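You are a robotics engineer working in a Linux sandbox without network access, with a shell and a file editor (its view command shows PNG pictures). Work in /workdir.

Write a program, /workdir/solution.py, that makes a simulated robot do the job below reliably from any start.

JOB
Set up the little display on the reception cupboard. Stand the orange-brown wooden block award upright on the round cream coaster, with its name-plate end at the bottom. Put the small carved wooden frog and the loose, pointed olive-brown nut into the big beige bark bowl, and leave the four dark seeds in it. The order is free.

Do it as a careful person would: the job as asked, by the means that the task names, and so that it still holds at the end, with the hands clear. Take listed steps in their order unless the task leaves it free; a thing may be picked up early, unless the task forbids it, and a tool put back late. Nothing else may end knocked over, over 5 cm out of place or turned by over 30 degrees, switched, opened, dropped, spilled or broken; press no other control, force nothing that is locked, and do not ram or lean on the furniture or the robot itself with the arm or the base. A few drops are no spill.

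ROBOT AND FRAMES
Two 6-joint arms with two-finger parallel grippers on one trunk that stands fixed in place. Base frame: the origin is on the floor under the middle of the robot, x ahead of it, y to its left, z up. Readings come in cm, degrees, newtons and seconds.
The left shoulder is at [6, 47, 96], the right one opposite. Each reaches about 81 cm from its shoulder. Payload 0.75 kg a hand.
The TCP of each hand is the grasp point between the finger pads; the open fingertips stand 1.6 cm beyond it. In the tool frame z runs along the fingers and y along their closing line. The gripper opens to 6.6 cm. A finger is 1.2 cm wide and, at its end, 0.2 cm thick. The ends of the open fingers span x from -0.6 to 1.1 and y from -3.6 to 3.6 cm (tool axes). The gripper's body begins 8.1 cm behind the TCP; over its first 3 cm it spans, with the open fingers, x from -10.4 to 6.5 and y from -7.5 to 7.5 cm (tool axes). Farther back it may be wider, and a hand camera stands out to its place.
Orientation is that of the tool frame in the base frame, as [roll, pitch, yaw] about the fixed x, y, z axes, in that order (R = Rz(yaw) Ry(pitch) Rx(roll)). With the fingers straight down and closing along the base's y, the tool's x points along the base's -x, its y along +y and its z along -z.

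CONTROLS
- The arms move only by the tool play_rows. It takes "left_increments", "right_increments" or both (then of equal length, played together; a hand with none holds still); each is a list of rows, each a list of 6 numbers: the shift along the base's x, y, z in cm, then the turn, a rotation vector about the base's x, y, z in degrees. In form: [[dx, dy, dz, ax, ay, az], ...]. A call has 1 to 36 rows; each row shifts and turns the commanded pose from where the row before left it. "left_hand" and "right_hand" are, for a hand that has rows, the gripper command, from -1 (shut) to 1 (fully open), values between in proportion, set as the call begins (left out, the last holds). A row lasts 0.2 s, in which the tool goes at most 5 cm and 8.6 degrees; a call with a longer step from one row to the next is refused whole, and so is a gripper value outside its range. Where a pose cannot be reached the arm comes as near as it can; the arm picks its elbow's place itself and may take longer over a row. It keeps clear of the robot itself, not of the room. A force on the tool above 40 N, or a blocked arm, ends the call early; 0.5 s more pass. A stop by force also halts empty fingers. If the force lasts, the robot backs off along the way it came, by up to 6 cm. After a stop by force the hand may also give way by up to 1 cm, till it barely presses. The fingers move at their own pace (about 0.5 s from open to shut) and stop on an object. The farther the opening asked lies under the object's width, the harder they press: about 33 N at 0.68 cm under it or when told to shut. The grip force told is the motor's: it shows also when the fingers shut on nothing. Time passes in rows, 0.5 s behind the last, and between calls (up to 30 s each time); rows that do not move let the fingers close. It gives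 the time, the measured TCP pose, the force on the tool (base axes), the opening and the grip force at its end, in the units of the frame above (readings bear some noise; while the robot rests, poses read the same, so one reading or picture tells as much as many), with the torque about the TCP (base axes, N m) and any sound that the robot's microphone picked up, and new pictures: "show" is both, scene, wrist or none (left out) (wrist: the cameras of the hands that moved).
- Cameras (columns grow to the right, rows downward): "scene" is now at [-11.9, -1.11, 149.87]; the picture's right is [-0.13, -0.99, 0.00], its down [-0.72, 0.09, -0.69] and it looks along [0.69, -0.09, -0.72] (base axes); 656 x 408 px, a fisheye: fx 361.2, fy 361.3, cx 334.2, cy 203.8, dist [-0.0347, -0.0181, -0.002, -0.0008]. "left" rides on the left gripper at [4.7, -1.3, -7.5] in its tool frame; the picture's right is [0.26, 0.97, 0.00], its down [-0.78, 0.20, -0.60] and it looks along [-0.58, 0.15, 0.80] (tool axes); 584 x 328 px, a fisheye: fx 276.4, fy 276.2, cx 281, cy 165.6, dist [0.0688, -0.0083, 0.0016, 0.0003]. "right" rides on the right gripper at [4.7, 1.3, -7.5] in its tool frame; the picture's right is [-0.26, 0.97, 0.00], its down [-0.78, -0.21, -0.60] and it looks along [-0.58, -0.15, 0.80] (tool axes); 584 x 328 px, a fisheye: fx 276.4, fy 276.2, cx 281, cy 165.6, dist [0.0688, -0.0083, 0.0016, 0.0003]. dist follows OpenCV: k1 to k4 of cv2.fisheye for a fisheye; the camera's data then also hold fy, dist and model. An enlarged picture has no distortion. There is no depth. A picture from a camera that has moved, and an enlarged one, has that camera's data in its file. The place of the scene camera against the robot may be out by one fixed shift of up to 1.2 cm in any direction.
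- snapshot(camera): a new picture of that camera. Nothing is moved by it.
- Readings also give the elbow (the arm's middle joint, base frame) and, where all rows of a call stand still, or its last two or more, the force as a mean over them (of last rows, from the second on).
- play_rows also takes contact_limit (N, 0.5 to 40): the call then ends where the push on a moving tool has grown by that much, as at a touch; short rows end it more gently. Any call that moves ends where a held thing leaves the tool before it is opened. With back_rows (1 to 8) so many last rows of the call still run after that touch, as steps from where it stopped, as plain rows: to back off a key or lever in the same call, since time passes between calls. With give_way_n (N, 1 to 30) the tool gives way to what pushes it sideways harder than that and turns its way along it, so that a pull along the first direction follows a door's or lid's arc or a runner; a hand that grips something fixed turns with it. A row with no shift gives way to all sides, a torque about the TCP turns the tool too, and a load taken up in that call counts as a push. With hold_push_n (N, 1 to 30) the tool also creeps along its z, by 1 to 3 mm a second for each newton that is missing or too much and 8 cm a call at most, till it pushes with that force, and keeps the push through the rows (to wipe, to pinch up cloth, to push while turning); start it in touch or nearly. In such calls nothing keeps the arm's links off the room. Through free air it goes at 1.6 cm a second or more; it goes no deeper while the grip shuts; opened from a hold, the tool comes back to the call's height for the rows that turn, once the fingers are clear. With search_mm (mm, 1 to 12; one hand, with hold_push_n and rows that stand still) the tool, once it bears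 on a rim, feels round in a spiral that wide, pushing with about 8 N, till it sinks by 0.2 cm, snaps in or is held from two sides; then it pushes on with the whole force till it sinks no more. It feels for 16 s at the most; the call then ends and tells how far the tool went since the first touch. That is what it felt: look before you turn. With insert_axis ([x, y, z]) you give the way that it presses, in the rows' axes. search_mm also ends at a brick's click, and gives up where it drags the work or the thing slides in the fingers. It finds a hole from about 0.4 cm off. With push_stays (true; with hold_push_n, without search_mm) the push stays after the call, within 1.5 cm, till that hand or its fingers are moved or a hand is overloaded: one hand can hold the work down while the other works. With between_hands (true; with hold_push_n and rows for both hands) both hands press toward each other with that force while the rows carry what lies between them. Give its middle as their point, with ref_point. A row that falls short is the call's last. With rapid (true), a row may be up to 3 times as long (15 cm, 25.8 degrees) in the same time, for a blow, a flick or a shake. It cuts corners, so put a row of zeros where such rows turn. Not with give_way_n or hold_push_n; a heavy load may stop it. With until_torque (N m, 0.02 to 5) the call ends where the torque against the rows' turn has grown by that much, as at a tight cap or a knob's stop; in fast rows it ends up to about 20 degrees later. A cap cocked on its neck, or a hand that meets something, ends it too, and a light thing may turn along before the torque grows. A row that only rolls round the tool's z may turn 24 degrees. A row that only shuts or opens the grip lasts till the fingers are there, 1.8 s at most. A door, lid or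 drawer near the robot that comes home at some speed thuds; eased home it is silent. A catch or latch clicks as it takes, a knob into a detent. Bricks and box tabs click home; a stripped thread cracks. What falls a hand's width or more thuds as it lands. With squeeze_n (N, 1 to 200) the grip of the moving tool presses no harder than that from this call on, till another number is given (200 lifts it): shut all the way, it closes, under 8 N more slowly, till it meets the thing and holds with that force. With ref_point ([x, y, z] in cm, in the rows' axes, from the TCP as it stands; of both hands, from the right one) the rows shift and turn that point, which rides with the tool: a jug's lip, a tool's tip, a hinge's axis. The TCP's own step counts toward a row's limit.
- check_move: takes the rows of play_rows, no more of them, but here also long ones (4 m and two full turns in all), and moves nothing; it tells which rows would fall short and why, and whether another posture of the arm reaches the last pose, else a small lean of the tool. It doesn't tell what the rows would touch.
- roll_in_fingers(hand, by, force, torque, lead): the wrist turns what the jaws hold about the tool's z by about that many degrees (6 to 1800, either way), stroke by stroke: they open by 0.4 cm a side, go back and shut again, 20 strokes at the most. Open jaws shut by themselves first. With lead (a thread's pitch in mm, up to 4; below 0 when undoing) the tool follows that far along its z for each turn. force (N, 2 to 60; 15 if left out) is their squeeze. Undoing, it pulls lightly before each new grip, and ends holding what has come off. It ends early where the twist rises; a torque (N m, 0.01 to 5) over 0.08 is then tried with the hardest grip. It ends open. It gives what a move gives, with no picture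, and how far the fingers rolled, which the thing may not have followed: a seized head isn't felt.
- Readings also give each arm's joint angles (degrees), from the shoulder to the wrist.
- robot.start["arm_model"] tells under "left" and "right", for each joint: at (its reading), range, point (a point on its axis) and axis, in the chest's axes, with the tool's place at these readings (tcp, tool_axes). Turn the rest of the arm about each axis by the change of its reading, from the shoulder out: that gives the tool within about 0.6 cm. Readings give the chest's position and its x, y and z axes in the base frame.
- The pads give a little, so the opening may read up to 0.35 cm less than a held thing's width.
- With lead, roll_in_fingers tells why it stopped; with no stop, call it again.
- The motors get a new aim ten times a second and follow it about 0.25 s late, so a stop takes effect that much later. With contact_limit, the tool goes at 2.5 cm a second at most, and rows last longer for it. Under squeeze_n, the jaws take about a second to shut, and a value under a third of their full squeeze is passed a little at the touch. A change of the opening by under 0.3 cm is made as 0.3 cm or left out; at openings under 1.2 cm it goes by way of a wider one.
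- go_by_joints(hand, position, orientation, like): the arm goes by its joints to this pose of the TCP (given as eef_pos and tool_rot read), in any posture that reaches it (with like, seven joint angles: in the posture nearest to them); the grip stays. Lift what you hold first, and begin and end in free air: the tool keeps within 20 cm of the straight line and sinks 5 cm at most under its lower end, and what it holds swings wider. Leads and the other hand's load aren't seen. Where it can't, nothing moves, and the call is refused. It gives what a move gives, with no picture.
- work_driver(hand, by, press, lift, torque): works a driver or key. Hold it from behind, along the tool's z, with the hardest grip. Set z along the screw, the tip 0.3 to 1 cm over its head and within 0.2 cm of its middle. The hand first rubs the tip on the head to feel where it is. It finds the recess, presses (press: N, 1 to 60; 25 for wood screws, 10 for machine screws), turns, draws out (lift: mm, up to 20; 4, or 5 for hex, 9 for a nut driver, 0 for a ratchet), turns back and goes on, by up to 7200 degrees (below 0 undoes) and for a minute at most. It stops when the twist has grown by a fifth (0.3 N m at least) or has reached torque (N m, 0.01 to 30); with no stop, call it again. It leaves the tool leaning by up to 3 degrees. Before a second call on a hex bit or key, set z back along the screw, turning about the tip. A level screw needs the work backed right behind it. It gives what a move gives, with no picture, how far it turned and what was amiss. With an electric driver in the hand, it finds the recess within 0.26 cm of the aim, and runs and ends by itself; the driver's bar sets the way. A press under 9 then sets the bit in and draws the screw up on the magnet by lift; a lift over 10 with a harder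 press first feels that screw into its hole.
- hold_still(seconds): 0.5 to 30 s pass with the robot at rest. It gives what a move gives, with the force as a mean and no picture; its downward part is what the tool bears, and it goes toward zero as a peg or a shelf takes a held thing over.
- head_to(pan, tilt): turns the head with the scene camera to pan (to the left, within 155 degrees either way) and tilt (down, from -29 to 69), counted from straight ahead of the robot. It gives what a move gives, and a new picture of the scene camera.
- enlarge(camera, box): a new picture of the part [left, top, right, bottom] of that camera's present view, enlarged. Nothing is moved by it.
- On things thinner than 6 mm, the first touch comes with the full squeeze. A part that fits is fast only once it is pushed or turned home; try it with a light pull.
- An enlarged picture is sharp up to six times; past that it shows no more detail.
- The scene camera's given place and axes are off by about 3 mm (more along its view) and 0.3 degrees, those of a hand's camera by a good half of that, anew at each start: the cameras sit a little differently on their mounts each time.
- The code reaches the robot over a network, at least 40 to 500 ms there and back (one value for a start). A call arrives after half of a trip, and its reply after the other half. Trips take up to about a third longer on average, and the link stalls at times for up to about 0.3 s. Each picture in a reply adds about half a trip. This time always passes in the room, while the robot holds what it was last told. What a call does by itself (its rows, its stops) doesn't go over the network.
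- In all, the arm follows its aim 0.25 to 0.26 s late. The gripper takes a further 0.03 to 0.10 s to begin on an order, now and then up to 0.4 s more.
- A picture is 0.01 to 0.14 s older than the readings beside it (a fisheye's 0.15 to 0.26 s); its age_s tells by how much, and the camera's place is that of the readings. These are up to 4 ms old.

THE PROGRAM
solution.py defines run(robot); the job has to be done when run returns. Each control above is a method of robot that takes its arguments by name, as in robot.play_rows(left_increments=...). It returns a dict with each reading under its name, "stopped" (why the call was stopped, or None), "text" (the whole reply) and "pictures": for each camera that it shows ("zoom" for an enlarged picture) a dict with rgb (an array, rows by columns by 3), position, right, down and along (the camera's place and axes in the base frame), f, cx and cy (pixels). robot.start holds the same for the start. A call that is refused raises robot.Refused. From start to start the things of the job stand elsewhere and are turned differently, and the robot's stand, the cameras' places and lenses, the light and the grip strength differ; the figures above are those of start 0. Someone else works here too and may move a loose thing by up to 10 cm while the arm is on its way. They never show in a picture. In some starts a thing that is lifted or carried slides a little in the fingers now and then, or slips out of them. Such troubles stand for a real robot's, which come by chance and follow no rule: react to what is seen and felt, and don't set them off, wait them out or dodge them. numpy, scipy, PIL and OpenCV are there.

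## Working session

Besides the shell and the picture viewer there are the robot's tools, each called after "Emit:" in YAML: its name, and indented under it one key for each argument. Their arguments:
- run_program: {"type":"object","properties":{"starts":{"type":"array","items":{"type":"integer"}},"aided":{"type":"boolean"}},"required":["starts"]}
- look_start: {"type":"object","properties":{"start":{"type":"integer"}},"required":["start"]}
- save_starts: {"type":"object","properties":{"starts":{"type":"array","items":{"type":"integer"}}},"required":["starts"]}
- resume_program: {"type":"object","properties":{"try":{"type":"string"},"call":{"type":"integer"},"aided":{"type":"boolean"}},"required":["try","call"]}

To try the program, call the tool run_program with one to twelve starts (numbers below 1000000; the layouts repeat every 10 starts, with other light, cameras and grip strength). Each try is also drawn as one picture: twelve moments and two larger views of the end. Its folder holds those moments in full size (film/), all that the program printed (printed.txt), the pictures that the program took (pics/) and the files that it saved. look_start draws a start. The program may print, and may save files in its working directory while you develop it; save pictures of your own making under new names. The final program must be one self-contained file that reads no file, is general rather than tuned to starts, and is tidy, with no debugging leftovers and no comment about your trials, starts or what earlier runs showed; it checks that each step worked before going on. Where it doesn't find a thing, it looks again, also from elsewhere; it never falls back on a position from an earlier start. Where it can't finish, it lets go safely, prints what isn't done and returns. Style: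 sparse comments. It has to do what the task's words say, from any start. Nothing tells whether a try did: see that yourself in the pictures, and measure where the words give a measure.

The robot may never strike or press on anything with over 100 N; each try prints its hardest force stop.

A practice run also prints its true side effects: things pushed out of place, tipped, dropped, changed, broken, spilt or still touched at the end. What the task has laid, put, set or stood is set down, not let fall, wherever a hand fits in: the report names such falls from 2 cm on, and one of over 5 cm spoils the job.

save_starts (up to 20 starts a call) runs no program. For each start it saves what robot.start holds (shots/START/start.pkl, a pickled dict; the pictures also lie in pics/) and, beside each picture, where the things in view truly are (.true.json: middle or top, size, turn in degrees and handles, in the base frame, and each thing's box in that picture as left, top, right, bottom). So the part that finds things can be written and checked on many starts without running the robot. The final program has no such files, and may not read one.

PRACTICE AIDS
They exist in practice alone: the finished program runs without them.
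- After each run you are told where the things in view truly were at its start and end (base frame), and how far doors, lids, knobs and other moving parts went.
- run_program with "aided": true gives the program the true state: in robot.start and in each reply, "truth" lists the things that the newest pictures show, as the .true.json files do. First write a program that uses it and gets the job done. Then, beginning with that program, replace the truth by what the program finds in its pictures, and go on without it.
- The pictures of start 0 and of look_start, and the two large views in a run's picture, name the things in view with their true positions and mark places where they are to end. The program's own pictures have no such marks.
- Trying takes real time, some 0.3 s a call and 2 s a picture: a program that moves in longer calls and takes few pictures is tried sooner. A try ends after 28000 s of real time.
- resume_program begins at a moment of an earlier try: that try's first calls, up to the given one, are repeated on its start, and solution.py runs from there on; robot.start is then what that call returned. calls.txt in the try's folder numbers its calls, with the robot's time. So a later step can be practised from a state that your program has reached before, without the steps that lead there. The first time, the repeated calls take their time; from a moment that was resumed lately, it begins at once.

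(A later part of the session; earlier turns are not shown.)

```bash
cd /workdir && ls && wc -l src/*.py && cat src/00_head.py src/10_shapes.py
```

```text
base.py
body.py
calib.py
calib2.py
data.py
dev.py
lib.py
mont.py
pics
runs
shots
solution.py
src
start0
t1.py
t2.py
tmp
util.py
v1.py
   41 src/00_head.py
  164 src/10_shapes.py
  160 src/20_vision.py
  160 src/30_find.py
  525 total
"""Sets up the display on the reception cupboard: award on the coaster, frog and nut in the bowl.

Things are found by fitting their outlines to the head camera's pictures. Near a thing, the hand
camera is fitted to that map, which gives the hand's true pose. Lengths are in cm, angles in degrees.
"""
import itertools

import cv2
import numpy as np
from scipy.spatial.transform import Rotation

TOP = 70.0
UP = np.array([0.0, 0.0, 1.0])
DOWN = np.diag([-1.0, 1.0, -1.0])


def turn(*vector):
    vector = vector[0] if len(vector) == 1 else vector
    return Rotation.from_rotvec(vector, degrees=True).as_matrix()


def rotvec(rot):
    return Rotation.from_matrix(rot).as_rotvec(degrees=True)


def norm(v):
    return np.linalg.norm(v, axis=-1)


def unit(v):
    return v / (norm(v)[..., None] + 1e-9)


def grid(*axes):
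    return np.stack(np.meshgrid(*axes, indexing='ij'), -1).reshape(-1, len(axes)).astype(float)


def span(low, high, step):
    return np.arange(low, high + step / 2, step)


# ---------------------------------------------------------------- shapes
# outline(eye) gives points, tangents and weights of the edges seen from the eye; distance(points)
# is the signed distance to the surface. Both are in the shape's own frame.

def box_distance(points, half):
    q = np.abs(points) - half
    return norm(np.maximum(q, 0)) + np.minimum(q.max(-1), 0)


def ring(radius, z, count, weight=1.0):
    a = np.arange(count) * 2 * np.pi / count
    c, s = np.cos(a), np.sin(a)
    return (np.stack([radius * c, radius * s, z + 0 * a], 1), np.stack([-s, c, 0 * a], 1),
            np.full(count, weight))


def joined(parts):
    return tuple(np.concatenate(column) for column in zip(*parts))


class Prism:
    """A bevelled board: a clockwise x-z profile, drawn out along y."""

    def __init__(self, profile, thickness, bevel, spacing):
        profile = np.array(profile, float)
        self.half = np.array([np.ptp(profile[:, 0]), thickness, np.ptp(profile[:, 1])]) / 2
        self.bevel = bevel
        corners = np.insert(profile, 1, 0, axis=1)
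        normals = np.cross(unit(np.roll(corners, -1, 0) - corners), [0, 1, 0])
        before = np.roll(normals, 1, 0)
        corners = corners - bevel * (normals + before) / (1 + (normals * before).sum(1))[:, None]
        side = np.array([0, 1.0, 0])
        depth = side * (thickness / 2 - bevel)
        edges = []
        for a, b, n, m in zip(corners, np.roll(corners, -1, 0), normals, before):
            edges += [(a + depth, b + depth, n, side), (a - depth, b - depth, n, -side)]
            if np.cross(m, n)[1] > 0:
                edges.append((a - depth, a + depth, n, m))
        rows = []
        for a, b, n, m in edges:
            count = max(1, round(norm(b - a) / spacing))
            rows += [(a + (b - a) * (i + 0.5) / count, unit(b - a), n, m) for i in range(count)]
        self.points, self.tangents, self.first, self.second = map(np.array, zip(*rows))
        self.core = np.vstack([0.6 * corners, [0, 0, 0]])

    def outline(self, eye):
        look = unit(eye - self.points)
        one, two = (look * self.first).sum(1) > 0, (look * self.second).sum(1) > 0
        rim, seen = one != two, one | two
        mean = unit(self.first + self.second)
        across = unit(np.cross(self.tangents, look))
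        across *= np.sign((across * mean).sum(1))[:, None]
        points = self.points + self.bevel * np.where(rim[:, None], across, mean)
        return points[seen], self.tangents[seen], np.where(rim, 1.0, 0.45)[seen]

    def distance(self, points):
        return box_distance(points, self.half)


class Lump:
    """A union of ellipsoids, each given by its centre and half axes, longest along x."""

    def __init__(self, half, lobes, count):
        self.half, self.lobes, self.count = np.array(half), np.array(lobes, float), count
        self.core = np.vstack([c + s * 0.4 * np.diag(h) for c, h in self.lobes[:1] for s in (1, -1)])

    def outline(self, eye):
        parts = []
        for i, (centre, half) in enumerate(self.lobes):
            toward = (eye - centre) / half
            far = max(norm(toward), 1.1)
            u = unit(np.cross(toward, [0.31, 0.52, 0.01]))
            frame = np.stack([u, np.cross(unit(toward), u), unit(toward)]) * half
            points, tangents, weights = ring(np.sqrt(1 - far ** -2), 1 / far, self.count - i * self.count // 4)
            points, keep = points @ frame + centre, weights > 0
            for c, h in np.delete(self.lobes, i, 0):
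                keep &= norm(np.cross((points - c) / h, unit((eye - points) / h))) > 1
            parts.append((points[keep], unit(tangents @ frame)[keep], weights[keep]))
        return joined(parts)

    def distance(self, points):
        girth = self.half[1]
        return norm(np.maximum(np.abs(points) - [self.half[0] - girth, 0, 0], 0)) - girth


class Disc:
    half = np.array([4.0, 4.0, 0.25])
    core = ring(3.0, 0.25, 8)[0]

    def outline(self, eye):
        return ring(3.97, 0.2, 40)

    def distance(self, points):
        flat = np.stack([norm(points[..., :2]), points[..., 2]], -1)
        return box_distance(flat, self.half[1:])


class Bowl:
    half = np.array([13.1, 13.1, 3.9])
    core = ring(11.8, 3.7, 24)[0]
    floor = 1.2

    def outline(self, eye):
        return joined([ring(12.3, 3.75, 44, 0.6), ring(11.3, 3.75, 44, 0.6)])

    def distance(self, points):
        r, z = norm(points[..., :2]), points[..., 2]
        wall = box_distance(np.stack([r - 12.15, z], -1), np.array([0.3, 3.2])) - 0.75
        return np.minimum(wall, np.maximum(r - 12, z + self.half[2] - self.floor))


class Cupboard:
    """Origin on the top's front edge, x toward the screen that hangs over the top."""
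    half = np.zeros(3)
    screen, sill = 27.3, 10.0
    lines = ((0, 0, 1.0), (screen, sill, 1.0), (screen, sill + 4.3, 0.7))

    def outline(self, eye):
        y = span(-36, 36, 2.0)
        return joined([(np.stack([x + 0 * y, y, z + 0 * y], 1), np.tile([0, 1.0, 0], (len(y), 1)),
                        weight + 0 * y) for x, z, weight in self.lines])

    def distance(self, points):
        gap = np.stack([self.screen - points[..., 0], self.sill - points[..., 2]], -1)
        return norm(np.maximum(gap, 0)) + np.minimum(gap.max(-1), 0)


SHAPES = {
    'award': Prism([(-3.7, -6.25), (-3.7, 6.25), (3.7, 6.25), (3.7, -6.25)], 3.95, 0.4, 1.0),
    'frog': Prism([(-3.8, -2.5), (-2.75, 0.3), (0.5, 1.5), (1.45, 2.5), (2.65, 2.3), (3.8, 0.95),
                   (2.2, -0.6), (3.15, -2.5)], 2.45, 0.2, 0.6),
    'nut': Lump((2.55, 1.4, 1.2), [((0.05, -0.08, 0.55), (2.5, 1.3, 0.38)),
                                   ((-0.2, 0.14, -0.1), (2.1, 1.27, 1.2)),
                                   ((1.1, 0.5, -0.7), (0.85, 0.6, 0.7))], 44),
    'seed': Lump((1.9, 1.9, 1.3), [((0, 0, 0), (1.8, 1.8, 1.3))], 16),
    'coaster': Disc(),
    'bowl': Bowl(),
    'cupboard': Cupboard(),
}


class Thing:
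    def __init__(self, kind, pos, rot=np.eye(3), score=0.0):
        self.kind, self.shape = kind, SHAPES[kind]
        self.pos, self.rot, self.score = np.array(pos, float), rot, score

    def at(self, pos, rot=None):
        return Thing(self.kind, pos, self.rot if rot is None else rot, self.score)

    def local(self, points):
        return (points - self.pos) @ self.rot

    def outline(self, eye):
        points, tangents, weights = self.shape.outline(self.local(eye))
        return points @ self.rot.T + self.pos, tangents @ self.rot.T, weights

    def distance(self, points):
        return self.shape.distance(self.local(points))

    @property
    def yaw(self):
        return np.degrees(np.arctan2(self.rot[1, 0], self.rot[0, 0]))
```

```bash
cd /workdir && cat src/20_vision.py src/30_find.py
```

```text
# ---------------------------------------------------------------- pictures

class View:
    """One picture with its camera; `blind` marks the pixels that the robot itself covers."""
    BINS = 12

    def __init__(self, picture):
        self.pos = np.array(picture['position'], float)
        axes = np.stack([picture[k] for k in ('right', 'down', 'along')], 1)
        self.rot = Rotation.from_matrix(axes).as_matrix()
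        self.focal = np.array([picture['f'], picture.get('fy', picture['f'])])
        self.centre = np.array([picture['cx'], picture['cy']])
        self.dist = picture.get('dist')
        self.rgb = picture['rgb']
        self.size = np.array(self.rgb.shape[1::-1])
        self.blind = np.zeros(self.rgb.shape[:2], bool)
        self.log = np.log(cv2.GaussianBlur(self.rgb.astype(np.float32), (0, 0), 1.0) + 12)
        self.responses = {}

    def project(self, points):
        c = (points - self.pos) @ self.rot
        if self.dist is None:
            return c[..., :2] / np.maximum(c[..., 2:], 1e-3) * self.focal + self.centre
        r = np.hypot(c[..., 0], c[..., 1]) + 1e-9
        angle = np.minimum(np.arctan2(r, c[..., 2]), 1.6)
        bent = angle * np.polyval([*self.dist[::-1], 1], angle * angle)
        return c[..., :2] * (bent / r)[..., None] * self.focal + self.centre

    def pixels(self, uv):
        """Rows, columns, and whether the picture shows the room there."""
        u, v = np.rint(uv[..., 0]).astype(np.int32), np.rint(uv[..., 1]).astype(np.int32)
        column, row = np.clip(u, 2, self.size[0] - 3), np.clip(v, 2, self.size[1] - 3)
        return row, column, (u == column) & (v == row) & ~self.blind[row, column]

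    def normals(self, points, tangents):
        along = unit(self.project(points + 0.05 * tangents) - self.project(points))
        return np.stack([-along[..., 1], along[..., 0]], -1)

    def scale(self, point):
        return self.focal[0] / norm(point - self.pos)

    def response(self, slack):
        """Per edge direction: how much of a sharp edge lies within `slack` pixels, from 0 to 1."""
        slack = int(np.clip(round(slack), 1, 9))
        if 0 not in self.responses:
            sharp = cv2.GaussianBlur(self.log, (0, 0), 0.8) - 0.8 * cv2.GaussianBlur(self.log, (0, 0), 4)
            gx, gy = (cv2.Sobel(sharp, -1, *d, scale=1 / 8) for d in ((1, 0), (0, 1)))
            xx, yy, xy = (cv2.GaussianBlur(g.sum(2), (0, 0), 1.2) for g in (gx * gx, gy * gy, gx * gy))
            power = np.hypot(xx - yy, 2 * xy)
            level = max(9 * np.median(power), 6e-5)
            strength = np.where(self.blind, 0, power / (power + level)).astype(np.float32)
            doubled = np.arctan2(2 * xy, xx - yy)
            self.responses[0] = [strength * np.maximum(np.cos(doubled - 2 * np.pi * i / self.BINS), 0) ** 3
                                 for i in range(self.BINS)]
        if slack not in self.responses:
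            disc = cv2.getStructuringElement(cv2.MORPH_ELLIPSE, (2 * slack + 1,) * 2)
            self.responses[slack] = np.stack([cv2.blur(cv2.dilate(r, disc), (slack | 1,) * 2)
                                              for r in self.responses[0]])
        return self.responses[slack]

    def support(self, points, normals, weights, slack):
        """Mean edge response under each set of points, and the share of them that is in sight."""
        row, column, seen = self.pixels(self.project(points))
        bins = np.rint(np.arctan2(normals[..., 1], normals[..., 0]) / np.pi * self.BINS).astype(int)
        weight = seen * weights
        total = (self.response(slack)[bins % self.BINS, row, column] * weight).sum(-1)
        return total / (weight.sum(-1) + 1e-6), weight.sum(-1) / (weights.sum() + 1e-6)

    def nearest_edges(self, uv, normals, reach):
        """Offset along each normal to the likeliest edge, and how clear that edge is."""
        steps = np.arange(-reach - 1, reach + 2)
        sideways = np.stack([normals[:, 1], -normals[:, 0]], 1)
        profile = 0
        for shift in (-2, 0, 2):
            at = ((uv + shift * sideways)[:, None] + steps[:, None] * normals[:, None]).astype(np.float32)
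            profile = profile + cv2.remap(self.log, at[..., 0], at[..., 1], cv2.INTER_LINEAR,
                                          borderMode=cv2.BORDER_REPLICATE) / 3
        slope = norm(np.gradient(profile, axis=1))
        mid = slope[:, 1:-1]
        clear = mid ** 2 / (mid ** 2 + 0.025 ** 2) * self.pixels(at[:, 1:-1])[2]
        clear *= (mid >= slope[:, :-2]) & (mid >= slope[:, 2:])
        best = np.argmax(clear * np.exp(-(steps[1:-1] / reach) ** 2), 1)
        i = np.arange(len(uv))
        a, b, c = slope[i, best], slope[i, best + 1], slope[i, best + 2]
        return steps[best + 1] + np.clip((a - c) / (2 * (a - 2 * b + c) - 1e-9), -0.5, 0.5), clear[i, best]


def hidden(points, eye, things):
    """Which points have one of the things between them and the eye."""
    rays = points[:, None] + unit(eye - points)[:, None] * span(0.9, 22, 0.7)[:, None]
    blocked = np.zeros(len(points), bool)
    near = span(0.9, 22, 0.7) < norm(eye - points)[:, None]
    for thing in things:
        blocked |= ((thing.distance(rays) < 0) & near).any(1)
    return blocked


def edges_of(view, things, others=()):
    """The outlines of the things, without what the view cannot show of them."""
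    parts = []
    for thing in things:
        points, tangents, weights = thing.outline(view.pos)
        rest = [t for t in (*things, *others) if t is not thing and t.kind not in ('cupboard', 'coaster')]
        keep = ~hidden(points, view.pos, rest)
        parts.append((points[keep], tangents[keep], weights[keep]))
    return joined(parts)


def align(view, things, pivot, spread, reaches, others=(), start=None):
    """Fits one rigid motion of the things about the pivot to the picture's edges.

    `spread` is how far each shift and turn is expected to go; returns the turn and the shift.
    """
    rot, shift = start or (np.eye(3), np.zeros(3))
    prior = 1 / (np.array(spread) + 1e-4) ** 2
    for reach in reaches:
        moved = [t.at(rot @ (t.pos - pivot) + pivot + shift, rot @ t.rot) for t in things]
        points, tangents, weights = edges_of(view, moved, others)
        uv = view.project(points)
        seen = view.pixels(uv)[2]
        if seen.sum() < 8:
            break
        points, uv, weights = points[seen], uv[seen], weights[seen]
        normals = view.normals(points, tangents[seen])
        offsets, clear = view.nearest_edges(uv, normals, reach)
        pull = np.stack([((view.project(points + 0.01 * e) - uv) * normals).sum(1) * 100 for e in np.eye(3)], 1)
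        jacobian = np.hstack([pull, np.radians(np.cross(points - pivot - shift, pull))])
        state, step = np.r_[shift, rotvec(rot)], np.zeros(6)
        for width in (0.8 * reach, 0.5 * reach, 0.35 * reach):
            w = 0.1 * weights * clear / (1 + ((offsets - jacobian @ step) / max(width, 1)) ** 2) ** 2
            step = np.linalg.solve(jacobian.T @ (w[:, None] * jacobian) + np.diag(prior),
                                   jacobian.T @ (w * offsets) - prior * state)
        rot, shift = turn(step[3:]) @ rot, shift + step[:3]
    return rot, shift


def refined(view, thing, spread, reaches, others=()):
    rot, shift = align(view, [thing], thing.pos, spread, reaches, others)
    return thing.at(thing.pos + shift, rot @ thing.rot)


def finger_points(width):
    """Corners of the two fingers, in the tool frame."""
    section = ((1.6, 0.6, 0, 0.2), (-3.5, 2.1, 0.3, 2.5), (-5.2, 2.9, 0.5, 2.8), (-7.0, 2.2, 0.7, 2.8))
    return np.array([[[(sx * x, side * (width / 2 + y), z) for sx, y in
                       ((-1, inner), (1, inner), (1, outer), (-1, outer))]
                      for z, x, inner, outer in section] for side in (-1, 1)])


def mask_fingers(view, pos, rot, width):
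    mask = np.zeros(view.blind.shape, np.uint8)
    for finger in finger_points(width):
        for near, far in zip(finger, finger[1:]):
            for a, b in itertools.pairwise(np.linspace(0, 1, 4)):
                corners = np.vstack([near + (far - near) * a, near + (far - near) * b])
                uv = view.project(corners @ rot.T + pos)
                cv2.fillConvexPoly(mask, cv2.convexHull(uv.astype(np.int32)), 1)
    view.blind = cv2.dilate(mask, np.ones((15, 15), np.uint8)) > 0


# ---------------------------------------------------------------- finding things

# Red over green, green over blue and brightness (logarithms, against the cupboard's top), with spreads.
COLOURS = {
    'award': ((0.0, 0.02, 0.0), (0.14, 0.15, 1.0)),
    'frog': ((0.0, 0.02, 0.0), (0.13, 0.14, 0.8)),
    'nut': ((-0.165, -0.08, -0.25), (0.07, 0.11, 0.4)),
    'seed': ((-0.15, -0.28, -0.75), (0.14, 0.14, 0.45)),
    'coaster': ((-0.28, -0.16, 0.42), (0.09, 0.10, 0.4)),
    'bowl': ((-0.23, -0.16, 0.35), (0.11, 0.13, 0.6)),
}
FALLEN = {
    'award': [turn(90, 0, 0), turn(0, 90, 0)],
    'frog': [turn(90, 0, 0), turn(-90, 0, 0), turn(0, -152.4, 0), turn(0, 100.7, 0)],
    'nut': [turn(180, 0, 0)],
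}
YAWS = {'award': span(0, 172, 7.5), 'frog': span(0, 350, 10), 'nut': span(0, 340, 20)}
GOOD = {'award': 0.42, 'frog': 0.42, 'nut': 0.4, 'seed': 0.45, 'coaster': 0.5, 'bowl': 0.4}
FLAT = (1, 1, 0, 0, 0, 12)


def top_points(cupboard, step, near=1.0, far=36.0):
    """A grid on the cupboard's top, by depth from its front edge."""
    return grid(span(near, far, step), span(-48, 48, step), [0]) @ cupboard.rot.T + cupboard.pos


def take_colours(view, world):
    """Sets the picture's colours against those of the bare top."""
    log = view.log
    colours = np.stack([log[..., 0] - log[..., 1], log[..., 1] - log[..., 2], log.mean(2)], -1)
    points = top_points(world['cupboard'], 1.5, 2, 27)
    points = points[~hidden(points, view.pos, [t for k, t in world.items() if k != 'cupboard'])]
    row, column, seen = view.pixels(view.project(points))
    samples = colours[row, column][seen]
    wood = samples[(samples[:, 0] > 0.28) & (samples[:, 1] > 0.2)]
    if len(wood) < 25:
        wood = colours[(colours[..., 0] > 0.33) & (colours[..., 1] > 0.25)]
    view.colours = colours - (np.median(wood, 0) if len(wood) else [0.41, 0.37, np.median(log)])


def colour_match(view, kind, points):
    row, column, seen = view.pixels(view.project(points))
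    mean, spread = COLOURS[kind]
    match = 1 / (1 + (((view.colours[row, column] - mean) / spread) ** 2).sum(-1) ** 3)
    return (match * seen).sum(-1) / (seen.sum(-1) + 1e-6)


def rate(view, thing, others):
    """How well the picture bears the thing out (0 to 1), and the share of its outline in sight."""
    points, tangents, weights = edges_of(view, [thing], others)
    if len(points) < 4:
        return 0.0, 0.0
    score, share = view.support(points, view.normals(points, tangents), weights,
                                0.15 * view.scale(thing.pos))
    share *= weights.sum() / thing.outline(view.pos)[2].sum()
    core = thing.shape.core @ thing.rot.T + thing.pos
    core = core[~hidden(core, view.pos, [t for t in others if t.kind != 'coaster'])]
    return score * np.sqrt(colour_match(view, thing.kind, core)), share


def reaches_for(view, thing, first=0.6):
    """Search widths in pixels that narrow down from `first` cm."""
    return [max(3, round(first * view.scale(thing.pos) * k)) for k in (1, 0.8, 0.6, 0.45, 0.3, 0.3)]


def rest_height(kind, rot):
    shape = SHAPES[kind]
    if kind == 'frog':
        return shape.bevel - (shape.points @ rot[2]).min()
    return np.abs(rot[2]) @ shape.half


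def find(view, kind, places, rots, others, step=0.6):
    """The best fit of a thing resting at one of the places in one of the orientations, or None."""
    shape = SHAPES[kind]
    lifted = places + UP * shape.half.min()
    keep = view.pixels(view.project(lifted))[2]
    for other in others:
        if other.kind not in ('cupboard', 'coaster') and kind != 'coaster':
            keep &= other.distance(lifted) > 0.5 * shape.half[1]
    places = places[keep]
    if kind in ('nut', 'seed'):
        places = places[colour_match(view, kind, (places + UP * 1.5)[:, None]) > 0.3]
    if kind in ('nut', 'seed', 'frog'):
        places = places[~hidden(places + UP * 2, view.pos, [t for t in others if t.kind != 'coaster'])]
    tiles = np.floor(places[:, :2] / min(16, norm(places - view.pos).min(initial=99) / 3)) @ [1000, 1]
    guesses = []
    for tile in np.unique(tiles):
        here = places[tiles == tile]
        middle = here.mean(0)
        slack = 0.7 * step * view.scale(middle)
        for rot in rots:
            thing = Thing(kind, middle + UP * rest_height(kind, rot), rot)
            points, tangents, weights = (a[::1 + (kind in ('award', 'frog'))] for a in thing.outline(view.pos))
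            offsets = (here - middle)[:, None]
            score, share = view.support(points + offsets, view.normals(points, tangents), weights, slack)
            score *= np.minimum(share / 0.7, 1)
            best = np.argsort(-score)[:12]
            score = score[best] * np.sqrt(colour_match(view, kind, shape.core @ rot.T + thing.pos + offsets[best]))
            guesses.append(Thing(kind, thing.pos + offsets[best[np.argmax(score)], 0], rot, score.max()))
    fits = []
    for guess in sorted(guesses, key=lambda t: -t.score)[:8]:
        fit = refined(view, guess, FLAT, reaches_for(view, guess), others)
        score, share = rate(view, fit, others)
        fit.score = score * min(share / 0.6, 1)
        fits.append(fit)
    return max(fits, key=lambda t: t.score, default=None)


def find_cupboard(views):
    poses = grid(span(20, 55, 0.4), span(-24, 24, 0.75))
    guesses = [Thing('cupboard', (x, 0, TOP), turn(0, 0, yaw)) for x, yaw in poses]
    local, tangents, weights = SHAPES['cupboard'].outline(None)
    points = local @ np.array([t.rot.T for t in guesses]) + np.array([t.pos for t in guesses])[:, None]
    score = sum(v.support(points, v.normals(points, np.array([t.rot[:, 1] for t in guesses])[:, None]),
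                          weights, 2)[0] for v in views) / len(views)
    best = guesses[np.argmax(score)]
    fits = [refined(v, best, (1, 0, 0, 0, 0, 2), (4, 3, 3)) for v in views]
    return Thing('cupboard', np.mean([t.pos for t in fits], 0), turn(0, 0, np.mean([t.yaw for t in fits])),
                 score.max())


def rotations(kind, rests):
    return [turn(0, 0, yaw) @ rest for rest in rests for yaw in YAWS.get(kind, [0])]


def bowl_floor(bowl, step):
    offsets = grid(span(-11, 11, step), span(-11, 11, step), [Bowl.floor - Bowl.half[2]])
    return bowl.pos + offsets[norm(offsets[:, :2]) < 10.6]


def best_of(views, kind, places, rots, others, step=0.6):
    fits = [find(v, kind, places, rots, others, step) for v in views]
    return max((t for t in fits if t and t.score > GOOD[kind]), key=lambda t: t.score, default=None)


def find_on_top(views, kind, world):
    others = [t for k, t in world.items() if k != kind]
    places = top_points(world['cupboard'], 0.6)
    if 'bowl' in world and kind != 'bowl':
        places = places[norm((places - world['bowl'].pos)[:, :2]) > 12]
    fit = best_of(views, kind, places, rotations(kind, [np.eye(3)]), others)
    if kind in FALLEN and (fit is None or fit.score < GOOD[kind] + 0.12):
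        fallen = best_of(views, kind, places, rotations(kind, FALLEN[kind]), others)
        if fallen and (fit is None or fallen.score > fit.score + 0.03):
            fit = fallen
    return fit


def find_seeds(views, world):
    seeds = {}
    rest = [t for t in world.values() if t.kind != 'seed']
    while len(seeds) < 4:
        seed = best_of(views, 'seed', bowl_floor(world['bowl'], 0.6), [np.eye(3)], rest + [*seeds.values()])
        if seed is None:
            break
        seeds[f'seed {len(seeds)}'] = seed
    return seeds
```

```bash
cd /workdir && cat base.py dev.py lib.py data.py t1.py t2.py
```

```text
import numpy as np, pickle, cv2
from scipy.spatial.transform import Rotation as Rot
def proj(c,P):
    d=np.asarray(P,float)-c['position']
    x,y,z=d@np.array(c['right']),d@np.array(c['down']),d@np.array(c['along'])
    if 'dist' not in c:
        return np.stack([c['cx']+c['f']*x/z,c['cy']+c['f']*y/z],-1)
    r=np.hypot(x,y)+1e-9; th=np.arctan2(r,z); k=c['dist']
    td=th*(1+k[0]*th**2+k[1]*th**4+k[2]*th**6+k[3]*th**8)
    return np.stack([c['cx']+c['f']*td*x/r,c['cy']+c['fy']*td*y/r],-1)
def pose(r,h):
    return np.array(r[h+'_eef_pos']),Rot.from_euler('xyz',r[h+'_tool_rot'],degrees=True).as_matrix()
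DOWN=np.diag([-1.,1,-1])
def rv(v): return Rot.from_rotvec(v,degrees=True).as_matrix()
class B:
    def __init__(s,robot): s.robot=robot; s.r=robot.start; s.log=[]
    def call(s,name,tag='',**k):
        r=getattr(s.robot,name)(**k)
        if 'left_eef_pos' in r: s.r=r
        s.log.append(dict(name=name,tag=tag,args=k,r=r,state={a:b for a,b in s.r.items() if a not in('pictures','text')}))
        return r
    def rows(s,h,p,R,step=2.5):
        p0,R0=pose(s.r,h); d=np.array(p)-p0; w=Rot.from_matrix(R@R0.T).as_rotvec(degrees=True)
        n=int(max(np.linalg.norm(d)/step,np.linalg.norm(w)/7,1))+1
        return [list(np.r_[d,w]/n)]*n
    def go(s,h,p,R,step=2.5,**k):
        r=s.call('play_rows',**{h+'_increments':s.rows(h,p,R,step)+[[0]*6]*2},**k)
        p1,R1=pose(r,h)
        print(h,'to',np.round(p,1),'err',np.round(p1-p,2),np.round(Rot.from_matrix(R1@R.T).as_rotvec(degrees=True),1),'F',r[h+'_contact_force'],r[h+'_joint angles'],r['stopped'])
        return r
    def zoom(s,P,w,cam,tag=''):
        u,v=proj(cam,P)
        return s.call('enlarge',tag,camera='scene',box=[int(u-w),int(v-w),int(u+w),int(v+w)])
    def save(s):
        pickle.dump(dict(start=s.robot.start,log=s.log),open('log.pkl','wb'))
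SH={'left':np.array([6,47,96.]),'right':np.array([6,-47,96.])}
def ik(h,p,R):
    w=np.array(p)-20*R[:,2]-SH[h]
    a=np.arctan2(w[1],w[0]); r=np.hypot(w[0],w[1]); d=np.linalg.norm(w)
    L1,L2,o=30.594,30.0,np.arctan2(6,30)
    if d>L1+L2-0.01: return None,d
    q2=np.arctan2(r,w[2])-np.arccos((L1**2+d*d-L2**2)/(2*L1*d))-o
    q3=np.pi-np.arccos((L1**2+L2**2-d*d)/(2*L1*L2))+o
    F=Rot.from_euler('ZY',[a,q2+q3-np.pi/2]).as_matrix()
    M=F.T@np.stack([R[:,2],R[:,1],-R[:,0]],1)
    q5=np.arccos(M[0,0]); q4=np.arctan2(M[1,0],-M[2,0]); q6=np.arctan2(M[0,1],M[0,2])
    q=np.degrees([a,q2,q3,q4,q5,q6])
    if h=='left': q*=[-1,1,1,-1,1,-1]
    return q,d
def leaned(h,p,yaw,lean):
    d=np.array(p)-SH[h]; a=np.arctan2(d[1],d[0])
    return rv(-lean*np.array([-np.sin(a),np.cos(a),0]))@rv([0,0,yaw])@DOWN
def truth(r):
    return {t['name'].split()[-1]:t for t in r['truth']}
import builtins
_f=open('out.txt','w')
def print(*a): builtins.print(*a,file=_f,flush=True)
import glob
for f in sorted(glob.glob('/workdir/src/*.py')): exec(compile(open(f).read(),f,'exec'))
from mont import mont
import pickle
np.set_printoptions(precision=2,suppress=True,linewidth=170)
def true_things(T):
    W={}
    for k in('award','frog','nut','coaster','bowl'):
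        t=T[k]; W[k]=Thing(k,t['centre'][:2]+[70+SHAPES[k].half[2]],turn(0,0,t['yaw']+(90 if k=='nut' else 0)))
    off=W['bowl'].pos-[53.6,-17.3,73.9]
    W['cupboard']=Thing('cupboard',np.array([34.3,0,70])+off,turn(0,0,6.2))
    for i,t in enumerate(T.get('seeds',[])): W[f'seed{i}']=Thing('seed',t['centre'])
    return W
def draw(view,things,s=1,col=(0,255,0),im=None):
    if im is None:
        im=cv2.resize(np.ascontiguousarray(view.rgb[:,:,::-1]),None,fx=s,fy=s,interpolation=cv2.INTER_CUBIC)
    if things:
        p,t,w=edges_of(view,list(things))
        uv=view.project(p); ok=view.pixels(uv)[2]
        for (u,v) in uv[ok]: cv2.circle(im,(int((u+.5)*s),int((v+.5)*s)),1,col,-1)
    return im
from util import *
import glob
RUNS=['runs/005_start10']+[f'runs/006_start{i}' for i in range(11,20)]
def logs():
    for r in RUNS:
        L=pickle.load(open(r+'/log.pkl','rb'))['log']
        T={}
        for e in L:
            for t in e['r'].get('truth',[]):
                k=t['name'].split()[-1]
                if k=='seed':
                    T.setdefault('seeds',[])
                    if all(np.hypot(*np.subtract(t['centre'],s['centre'])[:2])>1 for s in T['seeds']): T['seeds'].append(t)
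                else: T[k]=t
        P={e['tag']:list(e['r']['pictures'].values())[0] for e in L if e['tag'] and e['r']['pictures']}
        S={e['tag']:e['state'] for e in L if e['tag']}
        yield r,T,P,S
from lib import *
from data import logs
from base import pose
stat={}
ims=[]
for r,T,P,S in logs():
    W=true_things(T); line=r[-2:]
    for k,h in(('award','left'),('nut','left'),('coaster','left'),('frog','right'),('bowl','right')):
        if 'hand_'+k not in P: continue
        v=View(P['hand_'+k]); p,R=pose(S['hand_'+k],h); mask_fingers(v,p,R,6.6)
        pts,t,w=edges_of(v,list(W.values())); ok=v.pixels(v.project(pts))[2]; pts,t,w=pts[ok],t[ok],w[ok]; n=v.normals(pts,t)
        G=grid(*[span(-6,6,1)]*3); Rs=Rotation.from_rotvec(G,degrees=True).as_matrix()
        s=v.support((pts-p)@Rs.transpose(0,2,1)+p,n,w,4)[0]; i=np.argmax(s)
        rot,sh=align(v,list(W.values()),p,[.7]*3+[4]*3,[12,10,8,6,5,4,3,3],start=(Rs[i],np.zeros(3)))
        M=[t.at(rot@(t.pos-p)+p+sh,rot@t.rot) for t in W.values()]
        pts,t,w=edges_of(v,M); s2=v.support(pts,v.normals(pts,t),w,2)[0]
        line+=' |%s%s%s %.2f'%(k[0],np.round(-sh,1),np.round(-rotvec(rot),1),s2)
        if r[-1] in '35' and k!='nut': 
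            im=draw(v,M); im[v.blind]=im[v.blind]*.6+(60,0,0); ims.append(im)
        views=[(v,M,'hand')]
        if k=='award':
            for kk in('ovL','ovR'):
                v=View(P[kk]); pts,t,w=edges_of(v,list(W.values()));n=v.normals(pts,t)
                G=grid(span(-2.5,2.5,.25),span(-2.5,2.5,.25),[0]); d=G[np.argmax(v.support(pts+G[:,None],n,w,2)[0])]
                views.append((v,[t.at(t.pos+d) for t in W.values()],'scene'))
        for v,M,nm in views:
            def col(q):
                a,b,ok=v.pixels(v.project(q)); L=v.log[a,b][ok]; return np.stack([L[:,0]-L[:,1],L[:,1]-L[:,2],L.mean(1)],1)
            c=[m for m in M if m.kind=='cupboard'][0]
            q=grid(span(2,26,2),span(-30,40,2),[0])@c.rot.T+c.pos; q=q[~hidden(q,v.pos,[m for m in M if m.kind!='cupboard'])]
            tb=col(q)
            if len(tb)<10: continue
            ref=np.median(tb,0); stat.setdefault((nm,'tableabs'),[]).append(ref[None]); stat.setdefault((nm,'table'),[]).append(tb-ref)
            if nm=='hand':
                L=v.log[v.blind][::200]; stat.setdefault((nm,'finger'),[]).append(np.stack([L[:,0]-L[:,1],L[:,1]-L[:,2],L.mean(1)],1)-ref)
            for m in M:
                if m.kind=='cupboard': continue
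                q=m.shape.core@m.rot.T+m.pos; q=q[~hidden(q,v.pos,[o for o in M if o is not m and o.kind not in('cupboard','coaster')])]
                stat.setdefault((nm,m.kind),[]).append(col(q)-ref)
    print(line.replace('  ',' ').replace('  ',' '))
for k in sorted(stat):
    a=np.vstack(stat[k]); print(k,*np.percentile(a,[5,50,95],axis=0).T)
mont(ims,4,.85,'tmp/a.png')
from lib import *
from data import logs
import time
for k in GOOD: GOOD[k]=0.1
for r,T,P,S in logs():
    W=true_things(T); t0=time.process_time()
    V=[View(P['ovL']),View(P['ovR'])]
    w={'cupboard':find_cupboard(V)}
    for v in V: take_colours(v,w)
    line=r[-2:]+' cup %.2f %.1f'%(w['cupboard'].score,w['cupboard'].yaw)
    for k in('bowl','award','coaster','frog','nut'):
        f=find_on_top(V,k,w)
        if f is None: line+=' |'+k[:3]+' none'; continue
        w[k]=f
        line+=' |%s %.2f %s %.0f'%(k[:3],f.score,np.round((f.pos-W[k].pos)[:2],1),(f.yaw-W[k].yaw+90)%(180 if k=='award' else 360)-90 if k in YAWS else 0)
        if k in YAWS:
            o=[t for kk,t in w.items() if kk!=k]; pl=top_points(w['cupboard'],.6); pl=pl[(norm((pl-f.pos)[:,:2])>7)&(norm((pl-w['bowl'].pos)[:,:2])>12)]
            g=best_of(V,k,pl,rotations(k,[np.eye(3)]+FALLEN[k]),o)
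            line+=' (%.2f)'%(g.score if g else 0)
    line+=' seeds '+' '.join('%.2f'%t.score for t in find_seeds(V,w).values())
    print(line.replace('  ',' '),'%.0fs'%(time.process_time()-t0))
```

View /workdir/start0/pics/000_scene.png

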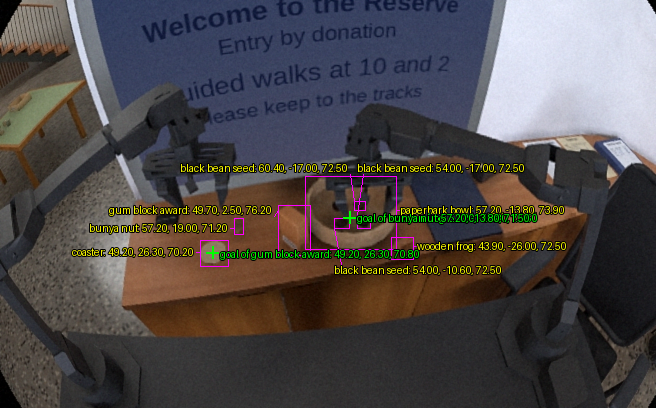

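```bash
cd /workdir && python3 t1.py | head -12; cat util.py mont.py; ls runs
```

```text
10 |a[ 0.2 0.3 -0. ][0.1 0.4 0.1] 0.68 |n[ 0.2 0.2 -0. ][ 0.3 0.7 -0.3] 0.65 |c[0.1 0.2 0. ][0. 0.9 0.1] 0.69 |f[-0.2 -0.3 0.1][ 0.2 1.1 -3.9] 0.63 |b[ 0.2 -0.5 0.1][ 0.9 2.5 -3.2] 0.71
11 |a[0.3 0.5 0.3][ 1.8 1.4 -0.7] 0.71 |n[-0.1 0.3 -0.1][-0. 1.2 0.8] 0.70 |c[-0.2 -0.3 0.1][1.4 1.4 1.4] 0.71 |f[0.1 0.6 0.4][-1.3 -1.1 3.2] 0.63 |b[-0.2 0.8 0.2][-0.9 -2.6 3.4] 0.72
12 |a[0.7 0.5 0.2][-3. 5.2 5.1] 0.73 |n[ 0.1 0.3 -0.1][-4.3 2.5 5.3] 0.67 |c[-0.1 -0. -0. ][-3.5 2.4 6.2] 0.79 |f[0.3 0.5 0.2][-1.8 -0.9 4.2] 0.63 |b[0.4 0.9 0.1][-1.8 -1.5 4.5] 0.80
13 |a[-0.3 -0. 0.2][ 0.8 -1.7 -1. ] 0.71 |n[-0.4 -0.2 0.2][ 1.1 -1.5 -2.3] 0.61 |c[-0.1 0.1 0.3][ 1.6 -0.9 -1.9] 0.83 |f[0.1 0.1 0.4][ 2.5 -1.2 -3.1] 0.61 |b[ 0.3 -0.1 0.6][ 3. -0.7 -3. ] 0.68
14 |a[0.2 0.6 0.1][-1.3 1.5 2.6] 0.62 |n[ 0.1 0.6 -0.2][-1.5 0.6 2.6] 0.62 |c[-0. 0.5 0.1][-1.2 0.8 2.7] 0.78 |f[0.1 0.3 0.2][ 0.1 1.6 -0.3] 0.49 |b[ 0. 0.2 -0.1][ 0.1 0.4 -0.1] 0.68
15 |a[-0.2 -0.3 0.3][-1.5 -0.9 0.6] 0.66 |n[-0. -0.1 0.3][-1.4 -1.9 0.1] 0.67 |c[-0. -0.1 0. ][-1.4 -1.5 -0.1] 0.84 |f[-0.1 0.1 -0. ][-0.7 1.3 -3.7] 0.61 |b[ 0.2 0.3 -0.1][ 0.4 2.4 -2.9] 0.70
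16 |a[-0.4 -0.7 0.1][ 1. -3.8 -3. ] 0.66 |n[-0. 0.1 0.2][ 0.1 -2.4 -6.1] 0.53 |c[-0. -0.4 0.1][ 1.9 -3. -3.2] 0.72 |f[-0. -0.2 0.1][ 0.7 2.2 -2.5] 0.52 |b[-0.1 -0.2 -0. ][ 0.9 2. -3. ] 0.70
17 |a[ 0.4 0.2 -0.1][ 0.4 0.7 -0.1] 0.69 |n[ 0.5 0.3 -0.2][-0.2 0.5 0.9] 0.69 |c[ 0.1 0.3 -0.2][-0.6 0.8 0.7] 0.69 |f[ 0.2 -0.2 0.2][1. 0.2 1. ] 0.67 |b[ 0.6 -0.3 0.4][0.1 0.1 0.7] 0.81
18 |a[-0.2 -0.5 0.5][-1.7 -0.2 1. ] 0.69 |n[-0.4 -0.1 0.5][-2.2 -1.6 1. ] 0.65 |c[-0.4 -0.3 0.5][-2.3 -1. 1.3] 0.71 |f[ 0.2 0.2 -0. ][-0.4 -0.5 1.9] 0.62 |b[0.5 0.5 0.1][-0.6 -0.5 1.6] 0.81
19 |a[0.1 0.1 0.2][-2.3 0.4 2.8] 0.68 |n[0.3 1. 0.4][-3. -0.7 3.2] 0.70 |c[-0.2 -0. 0.3][-3. -0.6 4.3] 0.66 |f[0.2 0.2 0.4][-0.6 -0.5 3.7] 0.63 |b[-0.1 0.4 0.4][-1.2 -2.2 3.6] 0.76
('hand', 'award') [-0.13  0.02  0.16] [-0.09  0.04  0.16] [-0.64 -0.02  0.39]
('hand', 'bowl') [-0.28 -0.22 -0.14] [-0.25 -0.17 -0.09] [-0.04  0.36  0.54]
from base import *
import json
from mont import mont
def load(p):
    c=json.load(open(p[:-4]+'.json'))
    for k in('position','right','down','along'): c[k]=np.array(c[k])
    c['rgb']=cv2.imread(p)[:,:,::-1].copy(); return c
def ray(c,uv):
    uv=np.asarray(uv,float)
    x=(uv[...,0]-c['cx'])/c['f']; y=(uv[...,1]-c['cy'])/c.get('fy',c['f'])
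    if 'dist' in c:
        td=np.hypot(x,y)+1e-9; th=td.copy(); k=c['dist']
        for _ in range(12): th=td/(1+k[0]*th**2+k[1]*th**4+k[2]*th**6+k[3]*th**8)
        x,y,z=np.sin(th)*x/td,np.sin(th)*y/td,np.cos(th)
    else: z=np.ones_like(x)
    return x[...,None]*c['right']+y[...,None]*c['down']+z[...,None]*c['along']
def onz(c,uv,z):
    d=ray(c,uv); return c['position']+d*((z-c['position'][2])/d[...,2])[...,None]
def topdown(c,z,x0=25,x1=85,y0=-65,y1=60,s=8):
    X,Y=np.meshgrid(np.arange(x1,x0,-1/s),np.arange(y1,y0,-1/s),indexing='ij')
    uv=proj(c,np.stack([X,Y,np.full_like(X,z)],-1)).astype(np.float32)
    im=cv2.remap(c['rgb'][:,:,::-1],uv[...,0],uv[...,1],cv2.INTER_CUBIC)
    for x in range(x0+5,x1,10): cv2.line(im,(0,(x1-x)*s),(im.shape[1],(x1-x)*s),(0,255,0),1); cv2.putText(im,str(x),(2,(x1-x)*s),0,.4,(0,255,255))
    for y in range(-60,y1,10): cv2.line(im,((y1-y)*s,0),((y1-y)*s,im.shape[0]),(0,255,0),1); cv2.putText(im,str(y),((y1-y)*s,10),0,.4,(0,255,255))
    return im
import sys,cv2,numpy as np
def mont(files,cols,scale=1.0,out='tmp/m.png',label=True):
    ims=[]
    for f in files:
        im=cv2.imread(f) if isinstance(f,str) else f
        im=cv2.resize(im,None,fx=scale,fy=scale,interpolation=cv2.INTER_CUBIC if scale>1 else cv2.INTER_AREA)
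        if label and isinstance(f,str): cv2.putText(im,f[-40:],(3,12),0,0.4,(0,255,255),1)
        ims.append(im)
    h=max(i.shape[0] for i in ims); w=max(i.shape[1] for i in ims)
    rows=(len(ims)+cols-1)//cols
    M=np.zeros((rows*h,cols*w,3),np.uint8)
    for k,i in enumerate(ims):
        M[k//cols*h:k//cols*h+i.shape[0],k%cols*w:k%cols*w+i.shape[1]]=i
    cv2.imwrite(out,M)
if __name__=='__main__':
    mont(sys.argv[4:],int(sys.argv[2]),float(sys.argv[3]),sys.argv[1])
002_start1
003_start0
003_start2
004_start0
005_start10
006_start11
006_start12
006_start13
006_start14
006_start15
006_start16
006_start17
006_start18
006_start19
007_start2
```

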